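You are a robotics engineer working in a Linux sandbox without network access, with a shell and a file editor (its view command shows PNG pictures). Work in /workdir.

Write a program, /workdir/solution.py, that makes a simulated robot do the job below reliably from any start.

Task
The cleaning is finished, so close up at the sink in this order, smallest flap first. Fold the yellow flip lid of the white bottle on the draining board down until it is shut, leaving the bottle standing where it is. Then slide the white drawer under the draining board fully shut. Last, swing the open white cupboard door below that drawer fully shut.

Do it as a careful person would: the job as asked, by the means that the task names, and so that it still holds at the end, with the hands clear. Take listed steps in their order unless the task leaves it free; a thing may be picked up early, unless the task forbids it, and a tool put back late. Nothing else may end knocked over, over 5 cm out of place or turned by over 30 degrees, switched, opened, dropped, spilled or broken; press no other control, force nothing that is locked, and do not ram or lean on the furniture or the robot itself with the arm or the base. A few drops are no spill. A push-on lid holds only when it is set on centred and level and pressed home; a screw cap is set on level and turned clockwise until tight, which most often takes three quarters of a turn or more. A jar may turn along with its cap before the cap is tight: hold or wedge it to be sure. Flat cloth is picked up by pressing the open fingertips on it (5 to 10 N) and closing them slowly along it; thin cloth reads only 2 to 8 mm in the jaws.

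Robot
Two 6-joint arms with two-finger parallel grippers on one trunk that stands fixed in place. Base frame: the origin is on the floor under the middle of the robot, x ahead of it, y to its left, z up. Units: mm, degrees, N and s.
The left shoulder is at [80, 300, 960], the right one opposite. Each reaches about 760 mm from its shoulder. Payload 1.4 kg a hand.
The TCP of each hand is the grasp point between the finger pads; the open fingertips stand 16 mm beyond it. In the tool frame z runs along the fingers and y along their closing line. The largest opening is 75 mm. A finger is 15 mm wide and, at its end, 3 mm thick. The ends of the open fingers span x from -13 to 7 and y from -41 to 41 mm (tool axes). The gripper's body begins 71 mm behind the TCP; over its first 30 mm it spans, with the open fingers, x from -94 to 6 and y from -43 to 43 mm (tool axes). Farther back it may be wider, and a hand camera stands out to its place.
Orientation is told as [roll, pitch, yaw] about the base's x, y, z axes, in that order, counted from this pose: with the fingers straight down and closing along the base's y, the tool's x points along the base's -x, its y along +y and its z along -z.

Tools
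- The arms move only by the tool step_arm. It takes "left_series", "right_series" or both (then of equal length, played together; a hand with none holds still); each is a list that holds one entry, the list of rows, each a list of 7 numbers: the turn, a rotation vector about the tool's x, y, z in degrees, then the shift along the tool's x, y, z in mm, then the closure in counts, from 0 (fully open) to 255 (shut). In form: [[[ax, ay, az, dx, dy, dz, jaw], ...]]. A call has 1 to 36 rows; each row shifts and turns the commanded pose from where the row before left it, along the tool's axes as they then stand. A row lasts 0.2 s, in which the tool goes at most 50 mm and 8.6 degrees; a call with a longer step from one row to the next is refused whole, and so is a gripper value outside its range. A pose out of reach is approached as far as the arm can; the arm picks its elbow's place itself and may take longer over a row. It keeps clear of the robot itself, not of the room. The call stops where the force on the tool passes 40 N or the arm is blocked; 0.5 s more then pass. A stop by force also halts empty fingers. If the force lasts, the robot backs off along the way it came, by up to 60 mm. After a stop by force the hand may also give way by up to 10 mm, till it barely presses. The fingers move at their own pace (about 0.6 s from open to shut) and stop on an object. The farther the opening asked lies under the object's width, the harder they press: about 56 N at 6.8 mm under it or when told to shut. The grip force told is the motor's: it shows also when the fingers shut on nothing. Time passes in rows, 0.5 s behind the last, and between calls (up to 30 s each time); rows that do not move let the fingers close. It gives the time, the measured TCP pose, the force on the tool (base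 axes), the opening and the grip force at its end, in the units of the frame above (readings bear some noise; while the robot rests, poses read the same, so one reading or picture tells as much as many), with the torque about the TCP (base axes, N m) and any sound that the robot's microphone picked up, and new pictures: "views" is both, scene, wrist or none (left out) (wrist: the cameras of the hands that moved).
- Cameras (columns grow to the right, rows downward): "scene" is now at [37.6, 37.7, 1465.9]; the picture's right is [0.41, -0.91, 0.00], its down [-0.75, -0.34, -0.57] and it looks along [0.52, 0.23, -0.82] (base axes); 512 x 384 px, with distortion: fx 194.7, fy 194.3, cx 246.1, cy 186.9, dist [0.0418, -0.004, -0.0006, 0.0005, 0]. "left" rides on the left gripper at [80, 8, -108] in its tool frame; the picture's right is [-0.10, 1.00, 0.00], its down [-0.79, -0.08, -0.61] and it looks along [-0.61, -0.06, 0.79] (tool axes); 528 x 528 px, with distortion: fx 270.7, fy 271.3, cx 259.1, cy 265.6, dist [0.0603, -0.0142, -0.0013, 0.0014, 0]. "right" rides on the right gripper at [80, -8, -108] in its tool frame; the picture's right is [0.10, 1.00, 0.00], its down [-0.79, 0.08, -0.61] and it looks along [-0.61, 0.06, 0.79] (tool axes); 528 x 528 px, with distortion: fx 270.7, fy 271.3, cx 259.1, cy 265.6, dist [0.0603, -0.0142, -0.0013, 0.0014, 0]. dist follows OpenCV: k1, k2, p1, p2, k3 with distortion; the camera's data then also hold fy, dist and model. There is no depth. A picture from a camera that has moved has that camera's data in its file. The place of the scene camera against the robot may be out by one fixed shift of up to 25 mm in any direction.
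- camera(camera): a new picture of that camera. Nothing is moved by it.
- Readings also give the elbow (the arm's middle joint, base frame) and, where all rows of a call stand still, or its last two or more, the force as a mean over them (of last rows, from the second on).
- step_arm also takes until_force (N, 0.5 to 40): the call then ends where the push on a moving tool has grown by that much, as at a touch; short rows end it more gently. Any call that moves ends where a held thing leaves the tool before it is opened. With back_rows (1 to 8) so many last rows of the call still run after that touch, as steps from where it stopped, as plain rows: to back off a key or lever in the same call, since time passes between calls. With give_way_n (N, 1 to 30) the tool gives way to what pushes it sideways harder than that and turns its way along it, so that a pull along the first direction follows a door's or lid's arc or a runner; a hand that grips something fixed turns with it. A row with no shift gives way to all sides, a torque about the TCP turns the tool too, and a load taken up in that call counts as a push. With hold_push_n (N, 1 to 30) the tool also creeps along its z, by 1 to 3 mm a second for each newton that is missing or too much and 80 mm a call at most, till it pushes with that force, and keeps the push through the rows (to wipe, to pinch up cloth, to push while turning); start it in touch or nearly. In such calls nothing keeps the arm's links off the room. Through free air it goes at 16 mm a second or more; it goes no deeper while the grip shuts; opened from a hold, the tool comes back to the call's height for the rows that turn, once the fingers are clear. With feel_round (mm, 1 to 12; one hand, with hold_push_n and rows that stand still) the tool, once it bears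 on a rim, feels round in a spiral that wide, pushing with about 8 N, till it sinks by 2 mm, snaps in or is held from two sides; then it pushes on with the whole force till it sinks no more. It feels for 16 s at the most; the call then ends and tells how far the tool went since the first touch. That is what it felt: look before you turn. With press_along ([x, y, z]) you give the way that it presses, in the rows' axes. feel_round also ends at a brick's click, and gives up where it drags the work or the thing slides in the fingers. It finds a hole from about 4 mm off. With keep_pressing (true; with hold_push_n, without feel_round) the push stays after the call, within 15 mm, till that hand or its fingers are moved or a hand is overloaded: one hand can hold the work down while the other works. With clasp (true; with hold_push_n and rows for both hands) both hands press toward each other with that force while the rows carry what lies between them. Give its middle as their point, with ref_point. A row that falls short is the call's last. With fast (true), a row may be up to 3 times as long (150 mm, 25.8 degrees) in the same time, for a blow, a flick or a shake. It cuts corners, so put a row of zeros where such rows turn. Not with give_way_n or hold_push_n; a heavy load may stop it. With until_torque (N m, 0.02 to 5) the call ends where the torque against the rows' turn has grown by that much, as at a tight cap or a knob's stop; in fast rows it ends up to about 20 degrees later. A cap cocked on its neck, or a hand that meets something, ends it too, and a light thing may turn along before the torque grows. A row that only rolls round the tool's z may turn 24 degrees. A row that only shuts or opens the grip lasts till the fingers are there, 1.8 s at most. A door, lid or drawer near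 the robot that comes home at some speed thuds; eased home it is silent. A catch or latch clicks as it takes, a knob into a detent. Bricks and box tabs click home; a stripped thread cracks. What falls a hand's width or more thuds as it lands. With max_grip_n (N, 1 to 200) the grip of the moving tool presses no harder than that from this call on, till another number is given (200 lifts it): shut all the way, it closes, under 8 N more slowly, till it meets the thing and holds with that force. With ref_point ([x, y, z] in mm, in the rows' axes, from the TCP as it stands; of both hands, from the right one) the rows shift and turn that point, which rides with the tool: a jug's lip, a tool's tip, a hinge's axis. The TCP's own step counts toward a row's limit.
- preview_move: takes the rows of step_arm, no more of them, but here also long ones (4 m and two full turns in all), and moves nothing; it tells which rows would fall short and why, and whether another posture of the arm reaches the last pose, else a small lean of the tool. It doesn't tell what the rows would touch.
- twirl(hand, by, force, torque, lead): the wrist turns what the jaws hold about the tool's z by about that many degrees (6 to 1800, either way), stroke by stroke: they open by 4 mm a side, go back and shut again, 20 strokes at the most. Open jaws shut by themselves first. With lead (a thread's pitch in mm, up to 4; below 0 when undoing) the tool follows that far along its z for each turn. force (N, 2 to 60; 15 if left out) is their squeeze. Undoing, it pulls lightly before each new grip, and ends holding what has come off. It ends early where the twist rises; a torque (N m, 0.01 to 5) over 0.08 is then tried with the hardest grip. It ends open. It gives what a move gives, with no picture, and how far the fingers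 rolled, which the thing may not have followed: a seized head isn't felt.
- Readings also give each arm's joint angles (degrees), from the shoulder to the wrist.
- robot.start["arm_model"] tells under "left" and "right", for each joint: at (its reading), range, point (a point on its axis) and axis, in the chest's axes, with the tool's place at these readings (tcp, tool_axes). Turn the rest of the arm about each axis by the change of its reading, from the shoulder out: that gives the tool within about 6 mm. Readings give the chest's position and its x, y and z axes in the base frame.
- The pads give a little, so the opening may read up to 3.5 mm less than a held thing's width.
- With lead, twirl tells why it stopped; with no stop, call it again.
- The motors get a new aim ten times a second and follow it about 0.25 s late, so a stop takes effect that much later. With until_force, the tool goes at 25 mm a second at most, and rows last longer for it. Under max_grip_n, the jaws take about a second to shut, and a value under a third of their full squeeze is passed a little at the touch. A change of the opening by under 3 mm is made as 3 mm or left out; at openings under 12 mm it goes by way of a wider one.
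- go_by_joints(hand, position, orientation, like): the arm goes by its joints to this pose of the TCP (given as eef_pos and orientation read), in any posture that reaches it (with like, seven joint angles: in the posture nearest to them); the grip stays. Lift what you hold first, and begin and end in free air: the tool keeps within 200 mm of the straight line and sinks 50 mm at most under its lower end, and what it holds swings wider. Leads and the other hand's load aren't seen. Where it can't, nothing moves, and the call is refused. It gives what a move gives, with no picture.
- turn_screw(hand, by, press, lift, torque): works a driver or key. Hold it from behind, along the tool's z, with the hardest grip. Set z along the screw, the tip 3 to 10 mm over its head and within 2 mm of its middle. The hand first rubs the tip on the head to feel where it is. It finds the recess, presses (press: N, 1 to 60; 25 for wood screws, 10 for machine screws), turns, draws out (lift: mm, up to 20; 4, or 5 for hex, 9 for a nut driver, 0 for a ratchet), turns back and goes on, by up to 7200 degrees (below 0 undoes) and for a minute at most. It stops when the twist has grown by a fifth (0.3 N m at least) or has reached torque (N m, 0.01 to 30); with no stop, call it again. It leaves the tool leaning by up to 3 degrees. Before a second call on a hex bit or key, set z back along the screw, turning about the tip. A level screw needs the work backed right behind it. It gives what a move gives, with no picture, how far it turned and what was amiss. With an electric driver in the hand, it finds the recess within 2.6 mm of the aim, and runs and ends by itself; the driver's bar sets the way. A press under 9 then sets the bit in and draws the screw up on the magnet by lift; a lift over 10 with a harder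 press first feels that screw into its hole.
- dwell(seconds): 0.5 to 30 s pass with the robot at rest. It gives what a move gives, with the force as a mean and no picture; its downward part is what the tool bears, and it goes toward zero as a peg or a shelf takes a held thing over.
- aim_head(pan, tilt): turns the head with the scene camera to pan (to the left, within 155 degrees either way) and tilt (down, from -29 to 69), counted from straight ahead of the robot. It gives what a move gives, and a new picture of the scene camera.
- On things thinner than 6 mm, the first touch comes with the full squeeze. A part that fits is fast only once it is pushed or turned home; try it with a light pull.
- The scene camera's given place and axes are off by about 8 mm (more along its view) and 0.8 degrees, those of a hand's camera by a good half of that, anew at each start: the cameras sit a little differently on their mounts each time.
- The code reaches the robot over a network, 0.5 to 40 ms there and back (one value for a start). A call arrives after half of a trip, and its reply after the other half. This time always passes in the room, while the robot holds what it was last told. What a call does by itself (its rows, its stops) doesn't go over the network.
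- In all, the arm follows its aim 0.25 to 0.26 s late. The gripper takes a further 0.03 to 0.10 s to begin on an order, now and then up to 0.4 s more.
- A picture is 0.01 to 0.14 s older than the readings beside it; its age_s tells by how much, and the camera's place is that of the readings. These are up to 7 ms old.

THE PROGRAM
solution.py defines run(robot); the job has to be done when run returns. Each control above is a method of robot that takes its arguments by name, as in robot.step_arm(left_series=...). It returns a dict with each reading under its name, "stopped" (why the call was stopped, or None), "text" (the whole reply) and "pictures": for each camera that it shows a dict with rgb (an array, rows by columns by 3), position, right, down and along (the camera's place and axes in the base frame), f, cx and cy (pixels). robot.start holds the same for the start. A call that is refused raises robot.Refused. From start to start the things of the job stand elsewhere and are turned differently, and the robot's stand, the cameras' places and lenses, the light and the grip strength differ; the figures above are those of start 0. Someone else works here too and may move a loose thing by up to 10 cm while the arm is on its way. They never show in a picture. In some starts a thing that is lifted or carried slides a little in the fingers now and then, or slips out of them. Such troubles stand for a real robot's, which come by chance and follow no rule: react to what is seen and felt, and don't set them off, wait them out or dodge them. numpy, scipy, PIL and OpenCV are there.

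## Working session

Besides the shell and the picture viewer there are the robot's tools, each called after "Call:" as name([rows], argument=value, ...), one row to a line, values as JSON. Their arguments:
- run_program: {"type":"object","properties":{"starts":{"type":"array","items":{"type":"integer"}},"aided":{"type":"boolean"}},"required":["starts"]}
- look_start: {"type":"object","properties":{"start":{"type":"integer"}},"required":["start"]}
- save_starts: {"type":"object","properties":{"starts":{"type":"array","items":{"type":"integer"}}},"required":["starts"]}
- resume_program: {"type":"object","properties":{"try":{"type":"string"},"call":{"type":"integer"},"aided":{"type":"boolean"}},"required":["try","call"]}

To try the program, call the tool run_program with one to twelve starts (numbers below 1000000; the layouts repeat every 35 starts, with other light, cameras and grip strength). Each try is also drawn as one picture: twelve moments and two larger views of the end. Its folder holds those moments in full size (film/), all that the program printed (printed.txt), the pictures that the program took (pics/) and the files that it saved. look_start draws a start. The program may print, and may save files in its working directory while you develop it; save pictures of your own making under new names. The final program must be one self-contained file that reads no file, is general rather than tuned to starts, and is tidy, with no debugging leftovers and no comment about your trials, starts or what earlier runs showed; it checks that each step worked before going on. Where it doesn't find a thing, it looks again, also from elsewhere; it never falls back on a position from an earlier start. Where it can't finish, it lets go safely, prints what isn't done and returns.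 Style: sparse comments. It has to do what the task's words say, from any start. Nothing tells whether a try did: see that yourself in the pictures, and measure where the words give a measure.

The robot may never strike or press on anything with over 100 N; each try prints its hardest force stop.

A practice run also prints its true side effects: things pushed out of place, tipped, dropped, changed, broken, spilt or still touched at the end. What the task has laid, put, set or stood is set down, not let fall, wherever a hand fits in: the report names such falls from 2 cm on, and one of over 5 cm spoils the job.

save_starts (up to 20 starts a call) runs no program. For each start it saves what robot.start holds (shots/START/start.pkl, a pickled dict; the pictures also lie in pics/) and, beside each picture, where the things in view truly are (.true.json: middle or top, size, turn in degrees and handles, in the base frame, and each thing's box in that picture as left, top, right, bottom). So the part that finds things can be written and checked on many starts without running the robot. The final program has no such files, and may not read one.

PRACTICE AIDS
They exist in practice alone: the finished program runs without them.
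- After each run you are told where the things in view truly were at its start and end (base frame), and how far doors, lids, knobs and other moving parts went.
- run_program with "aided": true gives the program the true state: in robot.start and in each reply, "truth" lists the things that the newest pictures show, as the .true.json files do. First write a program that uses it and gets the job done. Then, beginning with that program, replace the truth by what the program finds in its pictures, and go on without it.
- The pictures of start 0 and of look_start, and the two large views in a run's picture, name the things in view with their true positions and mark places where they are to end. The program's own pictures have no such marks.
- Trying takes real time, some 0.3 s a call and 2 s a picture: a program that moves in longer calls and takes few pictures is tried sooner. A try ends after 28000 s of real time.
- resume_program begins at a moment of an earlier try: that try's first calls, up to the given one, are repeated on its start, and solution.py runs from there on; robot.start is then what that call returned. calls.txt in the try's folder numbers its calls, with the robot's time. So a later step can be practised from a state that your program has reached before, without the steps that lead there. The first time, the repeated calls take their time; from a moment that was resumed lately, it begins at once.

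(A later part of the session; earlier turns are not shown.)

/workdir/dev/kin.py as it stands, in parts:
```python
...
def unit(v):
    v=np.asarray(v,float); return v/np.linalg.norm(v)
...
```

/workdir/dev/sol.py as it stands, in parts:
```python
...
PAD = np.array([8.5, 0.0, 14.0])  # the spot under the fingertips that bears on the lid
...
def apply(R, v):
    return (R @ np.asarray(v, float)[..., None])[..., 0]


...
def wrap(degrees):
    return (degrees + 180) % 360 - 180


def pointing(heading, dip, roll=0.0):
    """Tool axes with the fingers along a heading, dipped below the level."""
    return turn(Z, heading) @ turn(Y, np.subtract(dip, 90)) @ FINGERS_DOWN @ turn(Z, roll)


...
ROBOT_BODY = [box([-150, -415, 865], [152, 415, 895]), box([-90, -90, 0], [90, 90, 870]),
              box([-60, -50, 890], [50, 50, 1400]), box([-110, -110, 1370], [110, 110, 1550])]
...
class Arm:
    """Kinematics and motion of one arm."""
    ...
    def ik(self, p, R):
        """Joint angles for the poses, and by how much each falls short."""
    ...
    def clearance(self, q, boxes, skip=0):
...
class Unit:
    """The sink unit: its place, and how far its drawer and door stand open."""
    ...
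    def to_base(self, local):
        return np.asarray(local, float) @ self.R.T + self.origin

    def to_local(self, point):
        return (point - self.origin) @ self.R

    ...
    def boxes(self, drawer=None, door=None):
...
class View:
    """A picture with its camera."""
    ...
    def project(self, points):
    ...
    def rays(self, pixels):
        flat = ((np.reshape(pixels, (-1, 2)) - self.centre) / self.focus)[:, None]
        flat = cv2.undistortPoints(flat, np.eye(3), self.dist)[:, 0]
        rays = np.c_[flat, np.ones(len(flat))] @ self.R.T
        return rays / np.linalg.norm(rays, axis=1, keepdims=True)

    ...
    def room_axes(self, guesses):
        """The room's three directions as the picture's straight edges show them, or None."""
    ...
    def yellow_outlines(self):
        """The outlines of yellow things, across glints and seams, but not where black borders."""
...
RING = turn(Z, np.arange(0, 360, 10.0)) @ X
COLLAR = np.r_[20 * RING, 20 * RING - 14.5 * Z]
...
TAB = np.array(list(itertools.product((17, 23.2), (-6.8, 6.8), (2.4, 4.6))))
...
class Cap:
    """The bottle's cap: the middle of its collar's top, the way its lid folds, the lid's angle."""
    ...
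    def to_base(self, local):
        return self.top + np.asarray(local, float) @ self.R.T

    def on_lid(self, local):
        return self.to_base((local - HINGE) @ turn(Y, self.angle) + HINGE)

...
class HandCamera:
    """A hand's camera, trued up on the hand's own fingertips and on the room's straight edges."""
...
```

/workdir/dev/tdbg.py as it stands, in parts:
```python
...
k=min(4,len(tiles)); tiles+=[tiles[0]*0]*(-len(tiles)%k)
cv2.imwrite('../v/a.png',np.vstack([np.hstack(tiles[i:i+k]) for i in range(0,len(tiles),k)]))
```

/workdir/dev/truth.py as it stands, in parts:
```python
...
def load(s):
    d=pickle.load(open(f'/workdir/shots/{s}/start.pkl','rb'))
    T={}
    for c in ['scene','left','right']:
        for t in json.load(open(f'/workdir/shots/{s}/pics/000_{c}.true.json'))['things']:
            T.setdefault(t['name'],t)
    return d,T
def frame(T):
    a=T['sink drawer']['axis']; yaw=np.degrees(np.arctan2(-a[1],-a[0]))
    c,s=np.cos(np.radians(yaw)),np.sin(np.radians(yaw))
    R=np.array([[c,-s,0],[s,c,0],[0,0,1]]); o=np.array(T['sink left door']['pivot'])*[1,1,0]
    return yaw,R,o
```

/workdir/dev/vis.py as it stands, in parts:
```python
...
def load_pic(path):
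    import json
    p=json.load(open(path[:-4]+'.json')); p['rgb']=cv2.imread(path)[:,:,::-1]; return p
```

View /workdir/runs/018_start24/film.png

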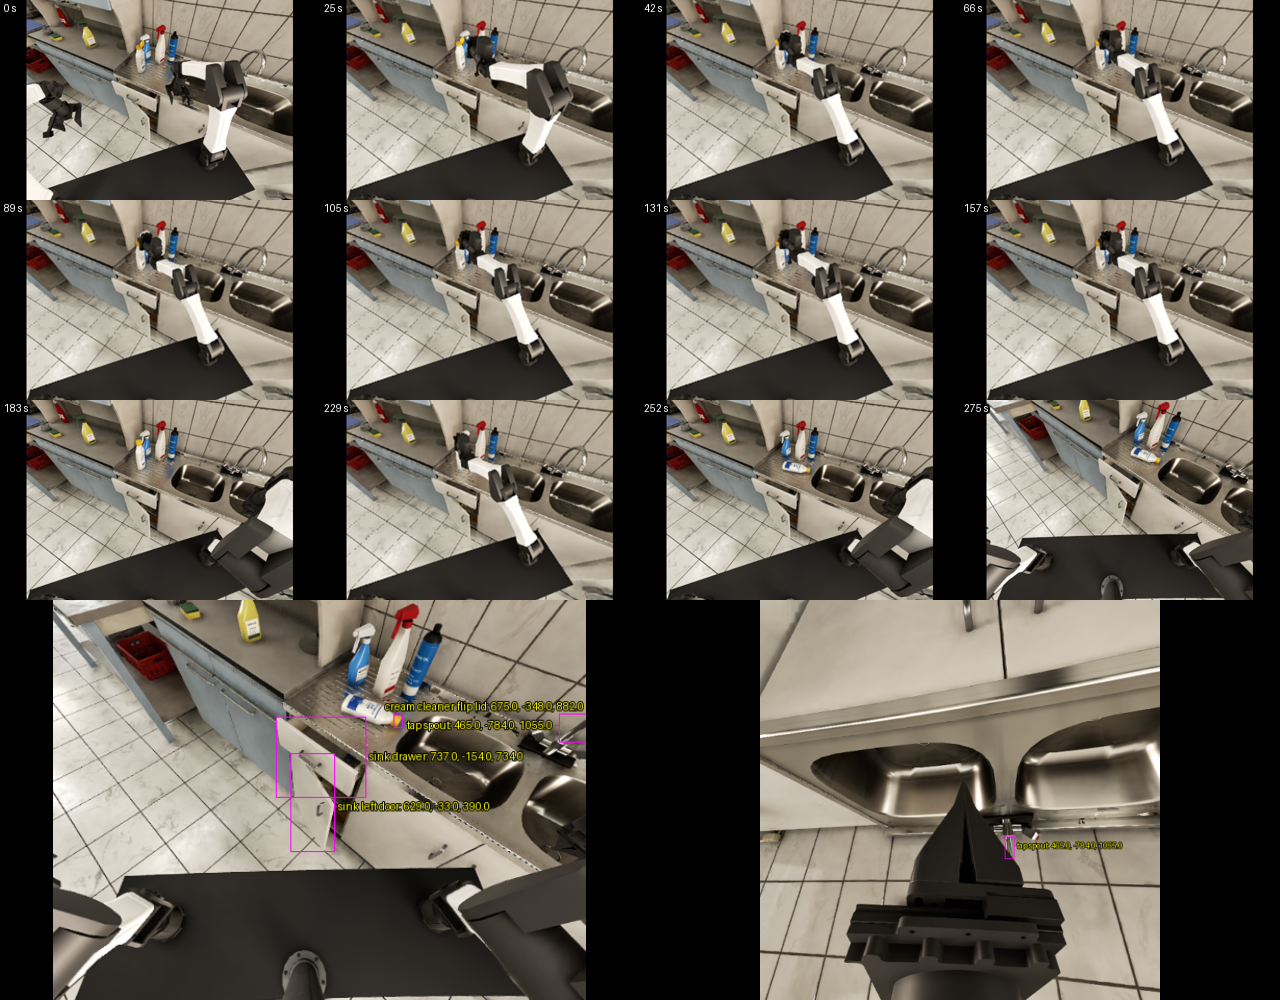

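```bash
cd /workdir/dev && ls ../runs/018_start24/pics | grep png | head -12 | tr '\n' ' '; python tdbg.py ../runs/018_start10/pics/{021,024,032,062}_right.png $(ls ../runs/018_start24/pics/*right.png | sed -n '4p;5p;6p;9p')
```

```text
000_left.png 000_right.png 000_scene.png 006_scene.png 011_right.png 013_right.png 017_right.png 021_right.png 023_right.png 033_right.png 039_right.png 047_right.png 018_start10/pics/021_right.png 4 [3.8 9.7 4.9] hd 90.3 ang 98.2 mis 0.53 fill 0.99
018_start10/pics/024_right.png 5 [2.  6.  3.2] hd 86.0 ang 35.9 mis 1.19 fill 0.87
018_start10/pics/032_right.png 4 [3.3 8.7 3.8] hd 73.2 ang 17.2 mis 1.18 fill 0.82
018_start10/pics/062_right.png 3 [4.8 5.2 3.9] hd 70.8 ang 21.1 mis 1.13 fill 0.82
018_start24/pics/017_right.png 4 [ 9.1 12.3 -1.6] hd 88.9 ang 100.7 mis 0.68 fill 1.00
018_start24/pics/021_right.png 1 [ 6.7 12.9 -1.2] hd 89.1 ang 100.7 mis 0.87 fill 0.94
018_start24/pics/023_right.png 2 [10.  15.6 -0.7] hd 81.5 ang 41.6 mis 1.08 fill 0.86
018_start24/pics/047_right.png 3 [12.6 13.7 -0.2] hd 60.0 ang 19.0 mis 1.15 fill 0.85
```

View /workdir/v/a.png

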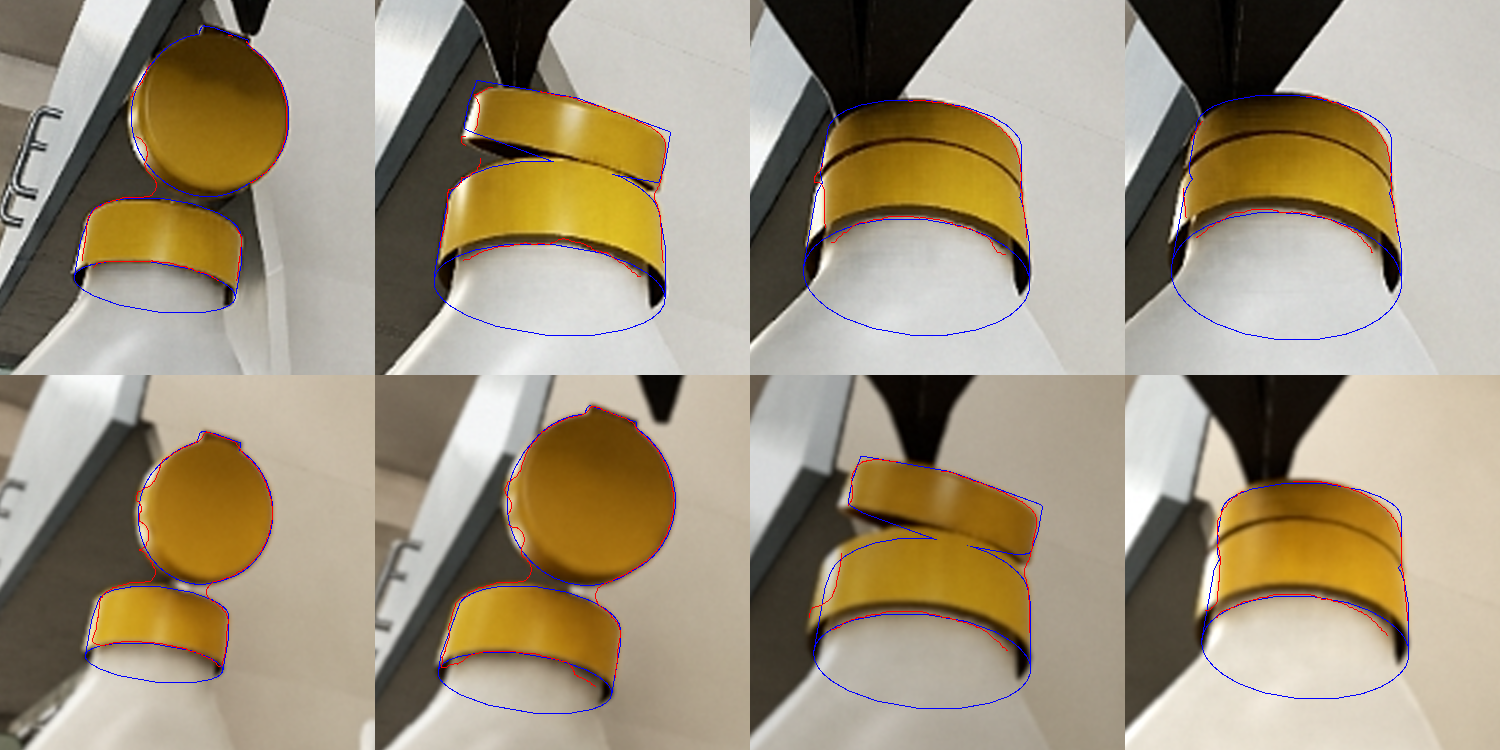

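```bash
cd /workdir/dev && cat > treach.py <<'E'
from sol import *; import truth
class Rb: pass
for s in range(35):
    d,T=truth.load(s); yaw,S,o=truth.frame(T); r=Rb(); r.start=d
    if s==0: print(d['arm_model']['right']['range'],T['cream cleaner'],T['cream cleaner flip lid'])
    top=np.array(T['cream cleaner flip lid']['pivot'])+S@[0,20,-2]; unit=Unit(o,yaw,60,20)
    out=[]
    for hand in 'left','right':
        arm=Arm(r,hand); way=top-arm.points[0]; way[2]=0; dist=np.linalg.norm(way)
        if dist>830: continue
        cap=Cap(top+12*way/dist,yaw+90,100); res=[]
        for roll,pad in (0,PAD),(40,[7.5,37.5,14]),(-40,[7.5,37.5,14]),(40,[7.5,-37.5,14]),(-40,[7.5,-37.5,14]):
            if roll and (pointing(0,0,roll)@(np.array(pad)*[0,1,0]))[2]<0: continue
            sl,dip=np.array(list(itertools.product(range(-125,126,5),range(-14,15,2))),float).T
            R=pointing(cap.heading+sl,dip,roll); q,m=arm.ik(cap.to_base([12,0,16])-apply(R,pad),R)
            ok=(m<1)&(arm.clearance(q,unit.boxes()+ROBOT_BODY)>25)
            if ok.any():
                b=dip[ok].max(); k=ok&(dip>=min(b,6)); res.append('r%d y%d: dip %d sl %d..%d'%(roll,pad[1],b,sl[k].min(),sl[k].max()))
        out.append((dist,'%s %.0f '%(hand[0],dist)+' | '.join(res)))
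    print(s,'yaw %.0f'%yaw,unit.to_local(top)[:2],min(out)[1])
E
python treach.py
```

```text
[[-148.0, 173.0], [-88.0, 118.0], [0.0, 0.0], [2.0, 175.0], [-88.0, 88.0], [2.0, 178.0], [-118.0, 118.0]] {'name': 'cream cleaner', 'centre': [509.0, 368.0, 962.0], 'size': [80.0, 46.0, 205.0], 'yaw': -135.0, 'tilt': 0, 'foot_top_z': [859.0, 1064.0], 'box': [202, 110, 222, 162]} {'name': 'cream cleaner flip lid', 'centre': [528.0, 348.0, 1085.0], 'handles': [[529.0, 348.0, 1107.0]], 'moves': 'turns', 'axis': [0.71, 0.71, 0.0], 'pivot': [523.0, 354.0, 1066.0], 'now': 100.0, 'shut_open': [0.0, 150.0], 'box': [213, 99, 219, 113]}
0 yaw 45 [  91.2 -112.2] l 454 r0 y0: dip 14 sl -125..-65 | r40 y37: dip 14 sl -125..-70 | r-40 y-37: dip 14 sl -125..-65
1 yaw -45 [  79.2 -112.9] r 690 r0 y0: dip 12 sl -50..0 | r40 y37: dip 14 sl -80..-10 | r-40 y-37: dip 14 sl -45..30
2 yaw -0 [  77. -113.] l 698 r0 y0: dip 14 sl -120..-65 | r40 y37: dip 14 sl -125..-75 | r-40 y-37: dip 14 sl -115..-40
3 yaw 45 [140.7 -76.9] l 500 r0 y0: dip 14 sl -125..-50 | r40 y37: dip 14 sl -125..-55 | r-40 y-37: dip 14 sl -125..-50
4 yaw 45 [ 241.1 -112.2] l 582 r0 y0: dip 14 sl -110..-60 | r40 y37: dip 14 sl -125..-65 | r-40 y-37: dip 14 sl -85..-55
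5 yaw 45 [ 209.3 -112.9] l 577 r0 y0: dip 14 sl -125..-55 | r40 y37: dip 14 sl -125..-60 | r-40 y-37: dip 14 sl -95..-50
6 yaw -45 [  89.1 -112.9] r 695 r0 y0: dip 12 sl -50..0 | r40 y37: dip 14 sl -80..-10 | r-40 y-37: dip 14 sl -45..25
7 yaw 45 [ 178.9 -113.6] l 484 r0 y0: dip 14 sl -125..-50 | r40 y37: dip 14 sl -125..-50 | r-40 y-37: dip 14 sl -115..-50
8 yaw 45 [ 173.9 -112.9] l 464 r0 y0: dip 14 sl -125..-45 | r40 y37: dip 14 sl -125..-50 | r-40 y-37: dip 14 sl -115..-45
9 yaw -0 [ 200. -113.] l 677 r0 y0: dip 14 sl -125..-60 | r40 y37: dip 14 sl -125..-70 | r-40 y-37: dip 14 sl -100..-40
10 yaw -45 [140.7 -78.3] r 750 r0 y0: dip -8 sl -35..-20 | r40 y37: dip 4 sl -50..-45 | r-40 y-37: dip 4 sl -15..-5
11 yaw 45 [141.4 -69.1] l 434 r0 y0: dip 14 sl -125..-50 | r40 y37: dip 14 sl -125..-50 | r-40 y-37: dip 14 sl -125..-50
12 yaw -0 [ 104. -113.] l 725 r0 y0: dip 6 sl -105..-85 | r40 y37: dip 14 sl -125..-85 | r-40 y-37: dip 14 sl -100..-45
13 yaw -0 [ 173. -113.] l 673 r0 y0: dip 14 sl -125..-65 | r40 y37: dip 14 sl -125..-75 | r-40 y-37: dip 14 sl -115..-45
14 yaw 45 [140.7 -78.3] l 436 r0 y0: dip 14 sl -125..-50 | r40 y37: dip 14 sl -125..-50 | r-40 y-37: dip 14 sl -125..-50
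15 yaw -0 [  96. -113.] l 633 r0 y0: dip 14 sl -125..-50 | r40 y37: dip 14 sl -125..-60 | r-40 y-37: dip 14 sl -125..-40
16 yaw 45 [ 168.3 -112.9] l 540 r0 y0: dip 14 sl -125..-50 | r40 y37: dip 14 sl -125..-60 | r-40 y-37: dip 14 sl -120..-50
17 yaw -0 [ 141. -146.] l 685 r0 y0: dip 14 sl -125..-70 | r40 y37: dip 14 sl -125..-80 | r-40 y-37: dip 14 sl -125..-45
18 yaw 45 [ 207.9 -112.9] l 553 r0 y0: dip 14 sl -125..-60 | r40 y37: dip 14 sl -125..-65 | r-40 y-37: dip 14 sl -100..-55
19 yaw -45 [  82.  -112.9] r 692 r0 y0: dip 12 sl -50..0 | r40 y37: dip 14 sl -80..-10 | r-40 y-37: dip 14 sl -45..30
20 yaw -0 [ 141. -155.] l 626 r0 y0: dip 14 sl -125..-50 | r40 y37: dip 14 sl -125..-60 | r-40 y-37: dip 14 sl -125..-40
21 yaw 45 [ 220.6 -112.9] l 588 r0 y0: dip 14 sl -120..-55 | r40 y37: dip 14 sl -125..-60 | r-40 y-37: dip 14 sl -95..-50
22 yaw 45 [ 183.1 -112.2] l 531 r0 y0: dip 14 sl -125..-60 | r40 y37: dip 14 sl -125..-65 | r-40 y-37: dip 14 sl -110..-60
23 yaw -0 [ 141. -149.] l 719 r0 y0: dip 10 sl -125..-95 | r40 y37: dip 14 sl -125..-100 | r-40 y-37: dip 14 sl -125..-65
24 yaw -45 [ 140.  -158.2] r 750 r0 y0: dip -8 sl -40..-25 | r40 y37: dip 4 sl -55..-50 | r-40 y-37: dip 4 sl -20..-10
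25 yaw -0 [  94. -113.] l 715 r0 y0: dip 10 sl -110..-75 | r40 y37: dip 14 sl -125..-80 | r-40 y-37: dip 14 sl -105..-45
26 yaw -0 [  84. -113.] l 588 r0 y0: dip 14 sl -125..-50 | r40 y37: dip 14 sl -125..-55 | r-40 y-37: dip 14 sl -125..-45
27 yaw -45 [  75.7 -112.2] r 689 r0 y0: dip 14 sl -50..0 | r40 y37: dip 14 sl -80..-5 | r-40 y-37: dip 14 sl -45..30
28 yaw -0 [ 170. -113.] l 691 r0 y0: dip 14 sl -125..-60 | r40 y37: dip 14 sl -125..-70 | r-40 y-37: dip 14 sl -115..-35
29 yaw -0 [ 141. -160.] l 627 r0 y0: dip 14 sl -125..-50 | r40 y37: dip 14 sl -125..-60 | r-40 y-37: dip 14 sl -125..-40
30 yaw 45 [ 181.  -112.9] l 471 r0 y0: dip 14 sl -125..-45 | r40 y37: dip 14 sl -125..-45 | r-40 y-37: dip 14 sl -110..-45
31 yaw 45 [ 237.6 -112.9] l 579 r0 y0: dip 14 sl -115..-60 | r40 y37: dip 14 sl -125..-65 | r-40 y-37: dip 14 sl -90..-55
32 yaw -0 [ 216. -113.] l 692 r0 y0: dip 14 sl -120..-65 | r40 y37: dip 14 sl -125..-75 | r-40 y-37: dip 14 sl -95..-40
33 yaw 45 [ 237.6 -112.9] l 579 r0 y0: dip 14 sl -115..-60 | r40 y37: dip 14 sl -125..-65 | r-40 y-37: dip 14 sl -90..-55
34 yaw -0 [ 216. -113.] l 692 r0 y0: dip 14 sl -120..-65 | r40 y37: dip 14 sl -125..-75 | r-40 y-37: dip 14 sl -95..-40
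```

```bash
cd /workdir/dev && cat > mkset.py <<'E'
from sol import *; import sol,truth,sys,glob,re,pickle
from vis import load_pic
out=[]
for run in sorted(glob.glob('../runs/01[78]_*')):
    s=int(re.search(r'start(\d+)',run).group(1))%35
    d,T=truth.load(s); yaw,S,o=truth.frame(T); top=np.array(T['cream cleaner flip lid']['pivot'])+S@[0,20,-2]
    pics=[f for f in sorted(glob.glob(run+'/pics/*.png')) if re.search('(left|right).png',f) and '/000_' not in f]
    lines=[l for l in open(run+'/printed.txt') if l.startswith((' look','calib'))]
    for k,(f,l) in enumerate(zip(pics,lines)):
        if l.startswith('calib') or (k>12 and k%5): continue
        ang=float(re.search(r'\] \[(-?[\d.]+), 60',l).group(1))
        v=View(load_pic(f)); M=v.room_axes(HandCamera.TILTS@S); v.R=S@M.T@v.R
        t=np.array(re.search(r'look \[(.*?)\]',l).group(1).split(),float)
        c0=v.project(top); px=min(v.yellow_outlines(),key=lambda c:np.linalg.norm(c.mean(0)-c0))
        v2=View(load_pic(f)); v2.R=v.R; v2.rgb=v2.gray=None
        out.append(dict(f=f,run=run,view=v2,px=px,ang=ang,top=top,yaw=yaw,S=S))
pickle.dump(out,open('set.pkl','wb')); print(len(out))
E
python mkset.py; cat > ttune.py <<'E'
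from sol import *; import pickle,sys
from multiprocessing import Pool
D=pickle.load(open('set.pkl','rb'))
RG=RING[:,:2]
def fit(d,cr=0,cz=0,rin=20,off=.4,inw=1,blur=.7,show=False):
    lid=np.r_[19.75*RING,19.75*RING+(9.6-cz)*Z,(19.75-cr)*RING+9.6*Z]
    v=d['view']; px=d['px'][::max(1,len(d['px'])//200)]; reach=px@RG.T
    def dist(P): return (reach-(v.project(P)@RG.T).max(0)).max(1)
    def res(x):
        c=Cap(x[:3],*x[3:]); col=dist(c.to_base(COLLAR))+off
        if v.position[2]<c.top[2]-14.5:
            a=-dist(c.to_base(20*RING-14.5*Z))+off; b=-dist(c.to_base(rin*RING-14.5*Z))+off
            col=np.maximum(col,np.clip(0,b,a))
        m=np.min([col,dist(c.on_lid(lid))+off,dist(c.on_lid(TAB))+off],0)/blur
        m=np.sign(m)*np.sqrt(np.log1p(m**2)/len(px))*np.where(m<0,inw,1)
        return np.r_[m,wrap(x[3]-d['yaw']-90)/30,min(x[4]+3,0)]
    ray=v.rays(px.mean(0))[0]; t=v.position+ray*np.linalg.norm(d['top']-v.position)
    best=min((least_squares(res,[*(t+k*ray-8*np.sin(np.radians(a))*Z),d['yaw']+90,a],x_scale=[1,1,1,4,4],max_nfev=40) for k,a in ((0,d['ang']),(8,d['ang']+10),(15,d['ang']))),key=lambda r:r.cost)
    x=best.x; return np.r_[(x[:3]-d['top'])@d['S'],wrap(x[3]-d['yaw']-90),x[4]-d['ang'],2*best.cost]
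def ev(kw):
    E=np.array([fit(d,**kw) for d in D]); low=np.array([d['ang']<45 for d in D]); runs=np.array([d['run'] for d in D]); P=E[:,:3].copy()
    for r in set(runs): k=runs==r; P[k]-=E[k&~low][-1,:3]
    n=np.linalg.norm(P,axis=1)
    return kw,'ang low rms %.2f max %.1f mean %.1f | pos low rms %.2f max %.1f | open pos %.2f ang %.2f | hd %.1f'%(np.sqrt((E[low,4]**2).mean()),np.abs(E[low,4]).max(),E[low,4].mean(),np.sqrt((n[low]**2).mean()),n[low].max(),np.sqrt((n[~low]**2).mean()),np.sqrt((E[~low,4]**2).mean()),np.sqrt((E[low,3]**2).mean())),E
if __name__=='__main__':
    for kw,t,E in Pool(2).imap(ev,eval(sys.argv[1])):
        print(kw,t,flush=True)
        if len(sys.argv)>2:
            for d,e in zip(D,E): print(d['f'][8:],d['ang'],e)
E
export OMP_NUM_THREADS=1 OPENBLAS_NUM_THREADS=1; time python ttune.py "[{},dict(cr=2,cz=2),dict(rin=17),dict(cr=2,cz=2,rin=17),dict(cr=2,cz=2,rin=17,inw=.6),dict(cr=1.5,cz=1.5,rin=18),dict(cr=3,cz=3,rin=17),dict(cr=2,cz=2,rin=16)]"
```

```text
68
{} ang low rms 10.99 max 26.1 mean 7.7 | pos low rms 4.74 max 18.3 | open pos 4.90 ang 3.51 | hd 3.3
{'cr': 2, 'cz': 2} ang low rms 14.69 max 62.4 mean 9.6 | pos low rms 5.95 max 19.1 | open pos 3.67 ang 5.04 | hd 3.2
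{'rin': 17} ang low rms 10.16 max 26.0 mean 6.8 | pos low rms 5.58 max 12.8 | open pos 3.44 ang 4.66 | hd 2.7
{'cr': 2, 'cz': 2, 'rin': 17} ang low rms 10.68 max 25.8 mean 7.7 | pos low rms 5.13 max 9.4 | open pos 3.98 ang 6.41 | hd 2.8
{'cr': 2, 'cz': 2, 'rin': 17, 'inw': 0.6} ang low rms 9.97 max 22.2 mean 7.3 | pos low rms 4.97 max 8.0 | open pos 7.00 ang 10.17 | hd 1.5
{'cr': 1.5, 'cz': 1.5, 'rin': 18} ang low rms 11.46 max 26.4 mean 8.3 | pos low rms 5.37 max 15.3 | open pos 3.63 ang 5.68 | hd 2.9
{'cr': 3, 'cz': 3, 'rin': 17} ang low rms 12.17 max 25.0 mean 9.3 | pos low rms 5.16 max 8.7 | open pos 4.25 ang 7.22 | hd 3.0
{'cr': 2, 'cz': 2, 'rin': 16} ang low rms 9.82 max 25.4 mean 6.8 | pos low rms 5.46 max 11.7 | open pos 4.60 ang 9.36 | hd 2.4
real	0m51.191s
user	1m40.489s
sys	0m0.094s
```

```bash
cd /workdir/dev && cat > t2.py <<'E'
from sol import *; import pickle
from vis import load_pic
D=pickle.load(open('set.pkl','rb'))
seen={}; tiles=[]
for d in D:
    if d['ang']<45 and seen.get(d['run'],0)<2:
        seen[d['run']]=seen.get(d['run'],0)+1
        v=View(load_pic(d['f'])); c=d['px'].mean(0).round().astype(int)
        im=cv2.resize(v.rgb[c[1]-50:c[1]+50,c[0]-60:c[0]+60,::-1],None,fx=3,fy=3,interpolation=cv2.INTER_CUBIC)[::-1,::-1].copy()
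        cv2.putText(im,'%s %.0f'%(d['f'][8:19],d['ang']),(2,290),0,.5,(0,0,255)); tiles.append(im)
tiles+=[tiles[0]*0]*(-len(tiles)%4)
cv2.imwrite('../v/a.png',np.vstack([np.hstack(tiles[i:i+4]) for i in range(0,len(tiles),4)]))
E
python t2.py
```

```text
(no output)
```

View /workdir/v/a.png

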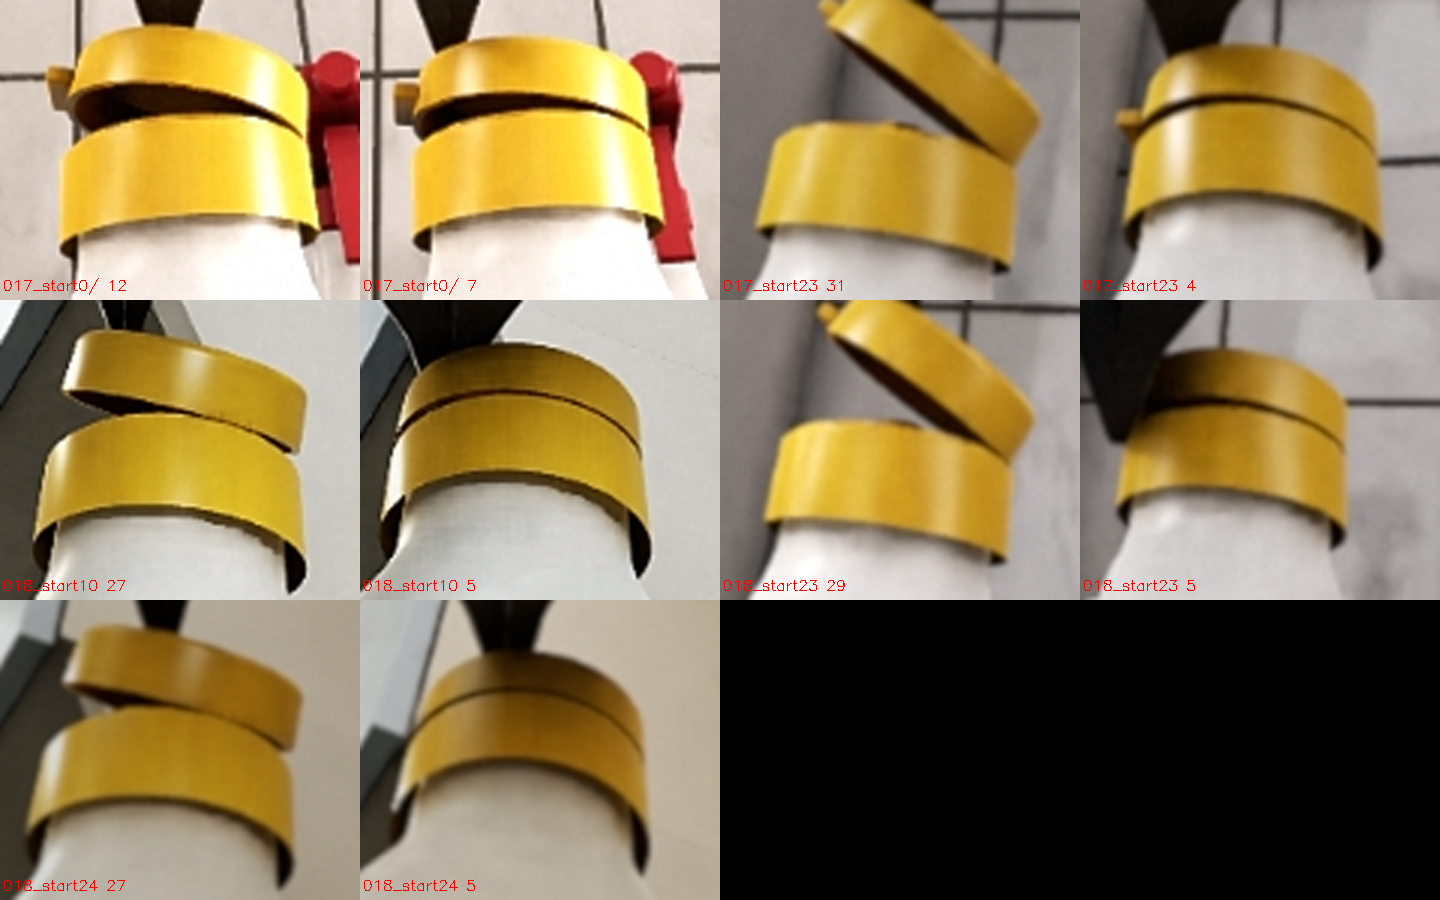

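```bash
cd /workdir && cut -c1-170 runs/018_start23/printed.txt | head -22; python - <<'E'
import pickle,sys; sys.path.insert(0,'dev')
from sol import *
for d in pickle.load(open('dev/set.pkl','rb')):
    if '018_start23' in d['f']: print(d['f'],d['ang'])
E
```

```text
unit (array([599.2, 158.2]), 0.5, 61.5, 20.0) [201, 69, 75, 56]
 cap [ 737.8    7.4 1064. ] 93.5 98.97 0.21
   travel right [-1.9 -2.2 -2.4]
plan right slant -80.0 dip 4.0 8.0
calib True [ 0.8  1.8 -4.9]
 look [ 718.8   15.4 1067.2] hd 89.5 ang 99.73 mis 0.42 pad [-66.6 135.1  34.7] dip 5.78 tilt [ 0.4  0.9 -2. ] [100.0, 60.0, 20.0, [720.0, 14.0, 962.0]]
   travel right [-3.4 -0.3  4.5]
plan right slant -75.0 dip 7.0 8.0
 look [ 720.    13.2 1067.4] hd 88.53 ang 99.9 mis 0.49 pad [-71.   54.6  32.1] dip 7.37 tilt [ 0.3  1.  -1.9] [100.0, 60.0, 20.0, [720.0, 14.0, 962.0]]
 look [ 719.7   11.6 1068. ] hd 89.33 ang 99.77 mis 0.41 pad [-58.6   9.   20.9] dip 8.01 tilt [ 0.3  1.1 -1.8] [100.0, 60.0, 20.0, [720.0, 14.0, 962.0]]
 look [ 718.8   14.3 1068.3] hd 92.0 ang 28.64 mis 0.72 pad [-1.   8.2 22.9] dip 7.58 tilt [ 0.5  1.3 -1.9] [29.3, 60.0, 20.0, [720.0, 14.0, 962.0]]
 look [ 721.2    9.9 1068.7] hd 93.04 ang 4.39 mis 0.51 pad [19.4  9.  -3.5] dip 7.96 tilt [ 0.1  1.1 -2.1] [5.1, 60.0, 20.0, [720.0, 14.0, 962.0]]
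 look [ 719.7   11.7 1068.8] hd 93.0 ang 4.85 mis 0.35 pad [ 9.7  7.4 12.9] dip 7.59 tilt [ 0.3  1.1 -2.1] [5.0, 60.0, 20.0, [720.0, 14.0, 962.0]]
press 8 
 look [ 719.6   12.3 1068.5] hd 93.36 ang 4.87 mis 0.4 pad [ 7.6  9.4 13.7] dip 8.45 tilt [ 0.5  1.6 -1.7] [5.1, 60.0, 20.0, [720.0, 14.0, 962.0]]
 look [ 718.9   13.9 1068.5] hd 93.6 ang 4.49 mis 0.53 pad [13.4  2.4 12.7] dip 5.84 tilt [ 0.5  1.4 -1.8] [4.8, 60.0, 20.0, [720.0, 14.0, 962.0]]
 look [ 718.6   13.8 1068. ] hd 94.36 ang 4.69 mis 0.58 pad [14.8  2.3 13.2] dip 5.18 tilt [ 0.6  1.1 -1.9] [4.8, 60.0, 20.0, [720.0, 14.0, 962.0]]
 look [ 719.2   13.3 1068.5] hd 95.26 ang 4.38 mis 0.5 pad [14.   5.1 12.9] dip 6.14 tilt [ 0.4  1.2 -2. ] [4.8, 60.0, 20.0, [720.0, 14.0, 962.0]]
press 12 click
 look [ 717.5   15.7 1068.1] hd 94.72 ang 0.52 mis 0.21 pad [-11.6 131.5  26.6] dip 8.83 tilt [ 0.5  1.  -2.1] [-0.0, 60.0, 20.0, [720.0, 14.0, 962.0]]
   travel right [ 2.6 -3.   1.1]
unit (array([597.6, 160. ]), 0.6, 61.5, 20.75) [197, 70, 72, 55]
../runs/018_start23/pics/013_right.png 100.0
../runs/018_start23/pics/017_right.png 100.0
../runs/018_start23/pics/020_right.png 100.0
../runs/018_start23/pics/023_right.png 29.3
../runs/018_start23/pics/033_right.png 5.1
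../runs/018_start23/pics/042_right.png 5.0
../runs/018_start23/pics/046_right.png 5.1
../runs/018_start23/pics/054_right.png 4.8
../runs/018_start23/pics/061_right.png 4.8
../runs/018_start23/pics/070_right.png 4.8
../runs/018_start23/pics/077_right.png -0.0
```

```bash
cd /workdir && sed -n 14,42p runs/018_start23/calls.txt | tr '\n' ';'; ls runs/018_start23; cat dev/sumr.py; python - <<'E'
import pickle
d=pickle.load(open('shots/23/start.pkl','rb')); print(d.keys()); print(d['arm_model']['right'])
E
```

```text
14 25.1 s step_arm;15 27.2 s step_arm;16 27.9 s step_arm;17 28.6 s step_arm;18 31.9 s step_arm;19 32.6 s step_arm;20 34.0 s step_arm;21 34.9 s step_arm;22 35.6 s step_arm;23 36.3 s step_arm;24 37.0 s step_arm;25 37.8 s step_arm;26 39.3 s step_arm;27 40.0 s step_arm;28 42.0 s step_arm;29 42.8 s step_arm;30 43.5 s step_arm;31 44.2 s step_arm;32 44.9 s step_arm;33 45.6 s step_arm;34 47.0 s step_arm;35 47.7 s step_arm;36 48.5 s preview_move;37 51.2 s step_arm;38 52.0 s step_arm;39 53.5 s step_arm;40 54.2 s step_arm;41 54.9 s step_arm;42 55.6 s step_arm;calls.txt
film
film.png
pics
printed.txt
solution.py
import sys,glob,re
for d in sorted(glob.glob(f'/workdir/runs/{sys.argv[1]}_*'),key=lambda d:int(d.split('start')[-1])):
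    L=open(d+'/printed.txt').read().splitlines(); print('==',d.split('/')[-1])
    for l in L:
        if re.search(sys.argv[2],l): print(re.sub(r'\s+',' ',l)[:int(sys.argv[3]) if len(sys.argv)>3 else 170])
dict_keys(['stopped', 'text', 't', 'left_eef_pos', 'left_orientation', 'left_contact_force', 'left_torque', 'left_width', 'left_gripper_force', 'left_joint angles', 'left_elbow', 'right_eef_pos', 'right_orientation', 'right_contact_force', 'right_torque', 'right_width', 'right_gripper_force', 'right_joint angles', 'right_elbow', 'chest position', 'chest axes', 'head pan, tilt', 'pictures', 'arm_model'])
{'at': [0.03, 26.84, 0.0, 93.28, 59.76, 89.65, -0.23], 'range': [[-148.0, 173.0], [-88.0, 118.0], [0.0, 0.0], [2.0, 175.0], [-88.0, 88.0], [2.0, 178.0], [-118.0, 118.0]], 'point': [[60.0, -300.0, -40.9], [80.0, -300.0, 0.0], [80.0, -300.0, 0.0], [199.2, -299.9, 235.6], [441.2, -299.8, 164.5], [480.9, -299.8, 90.6], [441.4, -299.6, 55.2]], 'axis': [[0.0, 0.0, 1.0], [-0.0005, 1.0, 0.0], [0.0, 0.0, 0.0], [-0.0005, 1.0, 0.0], [-0.0005, 1.0, 0.0], [-1.0, -0.0005, -0.0021], [0.0021, 0.0061, -1.0]], 'slides': [False, False, False, False, False, False, False], 'tcp': [397.7, -299.0, -75.9], 'tool_axes': [[-1.0, -0.0044, -0.0022], [-0.0044, 1.0, 0.0061], [0.0021, 0.0061, -1.0]]}
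```

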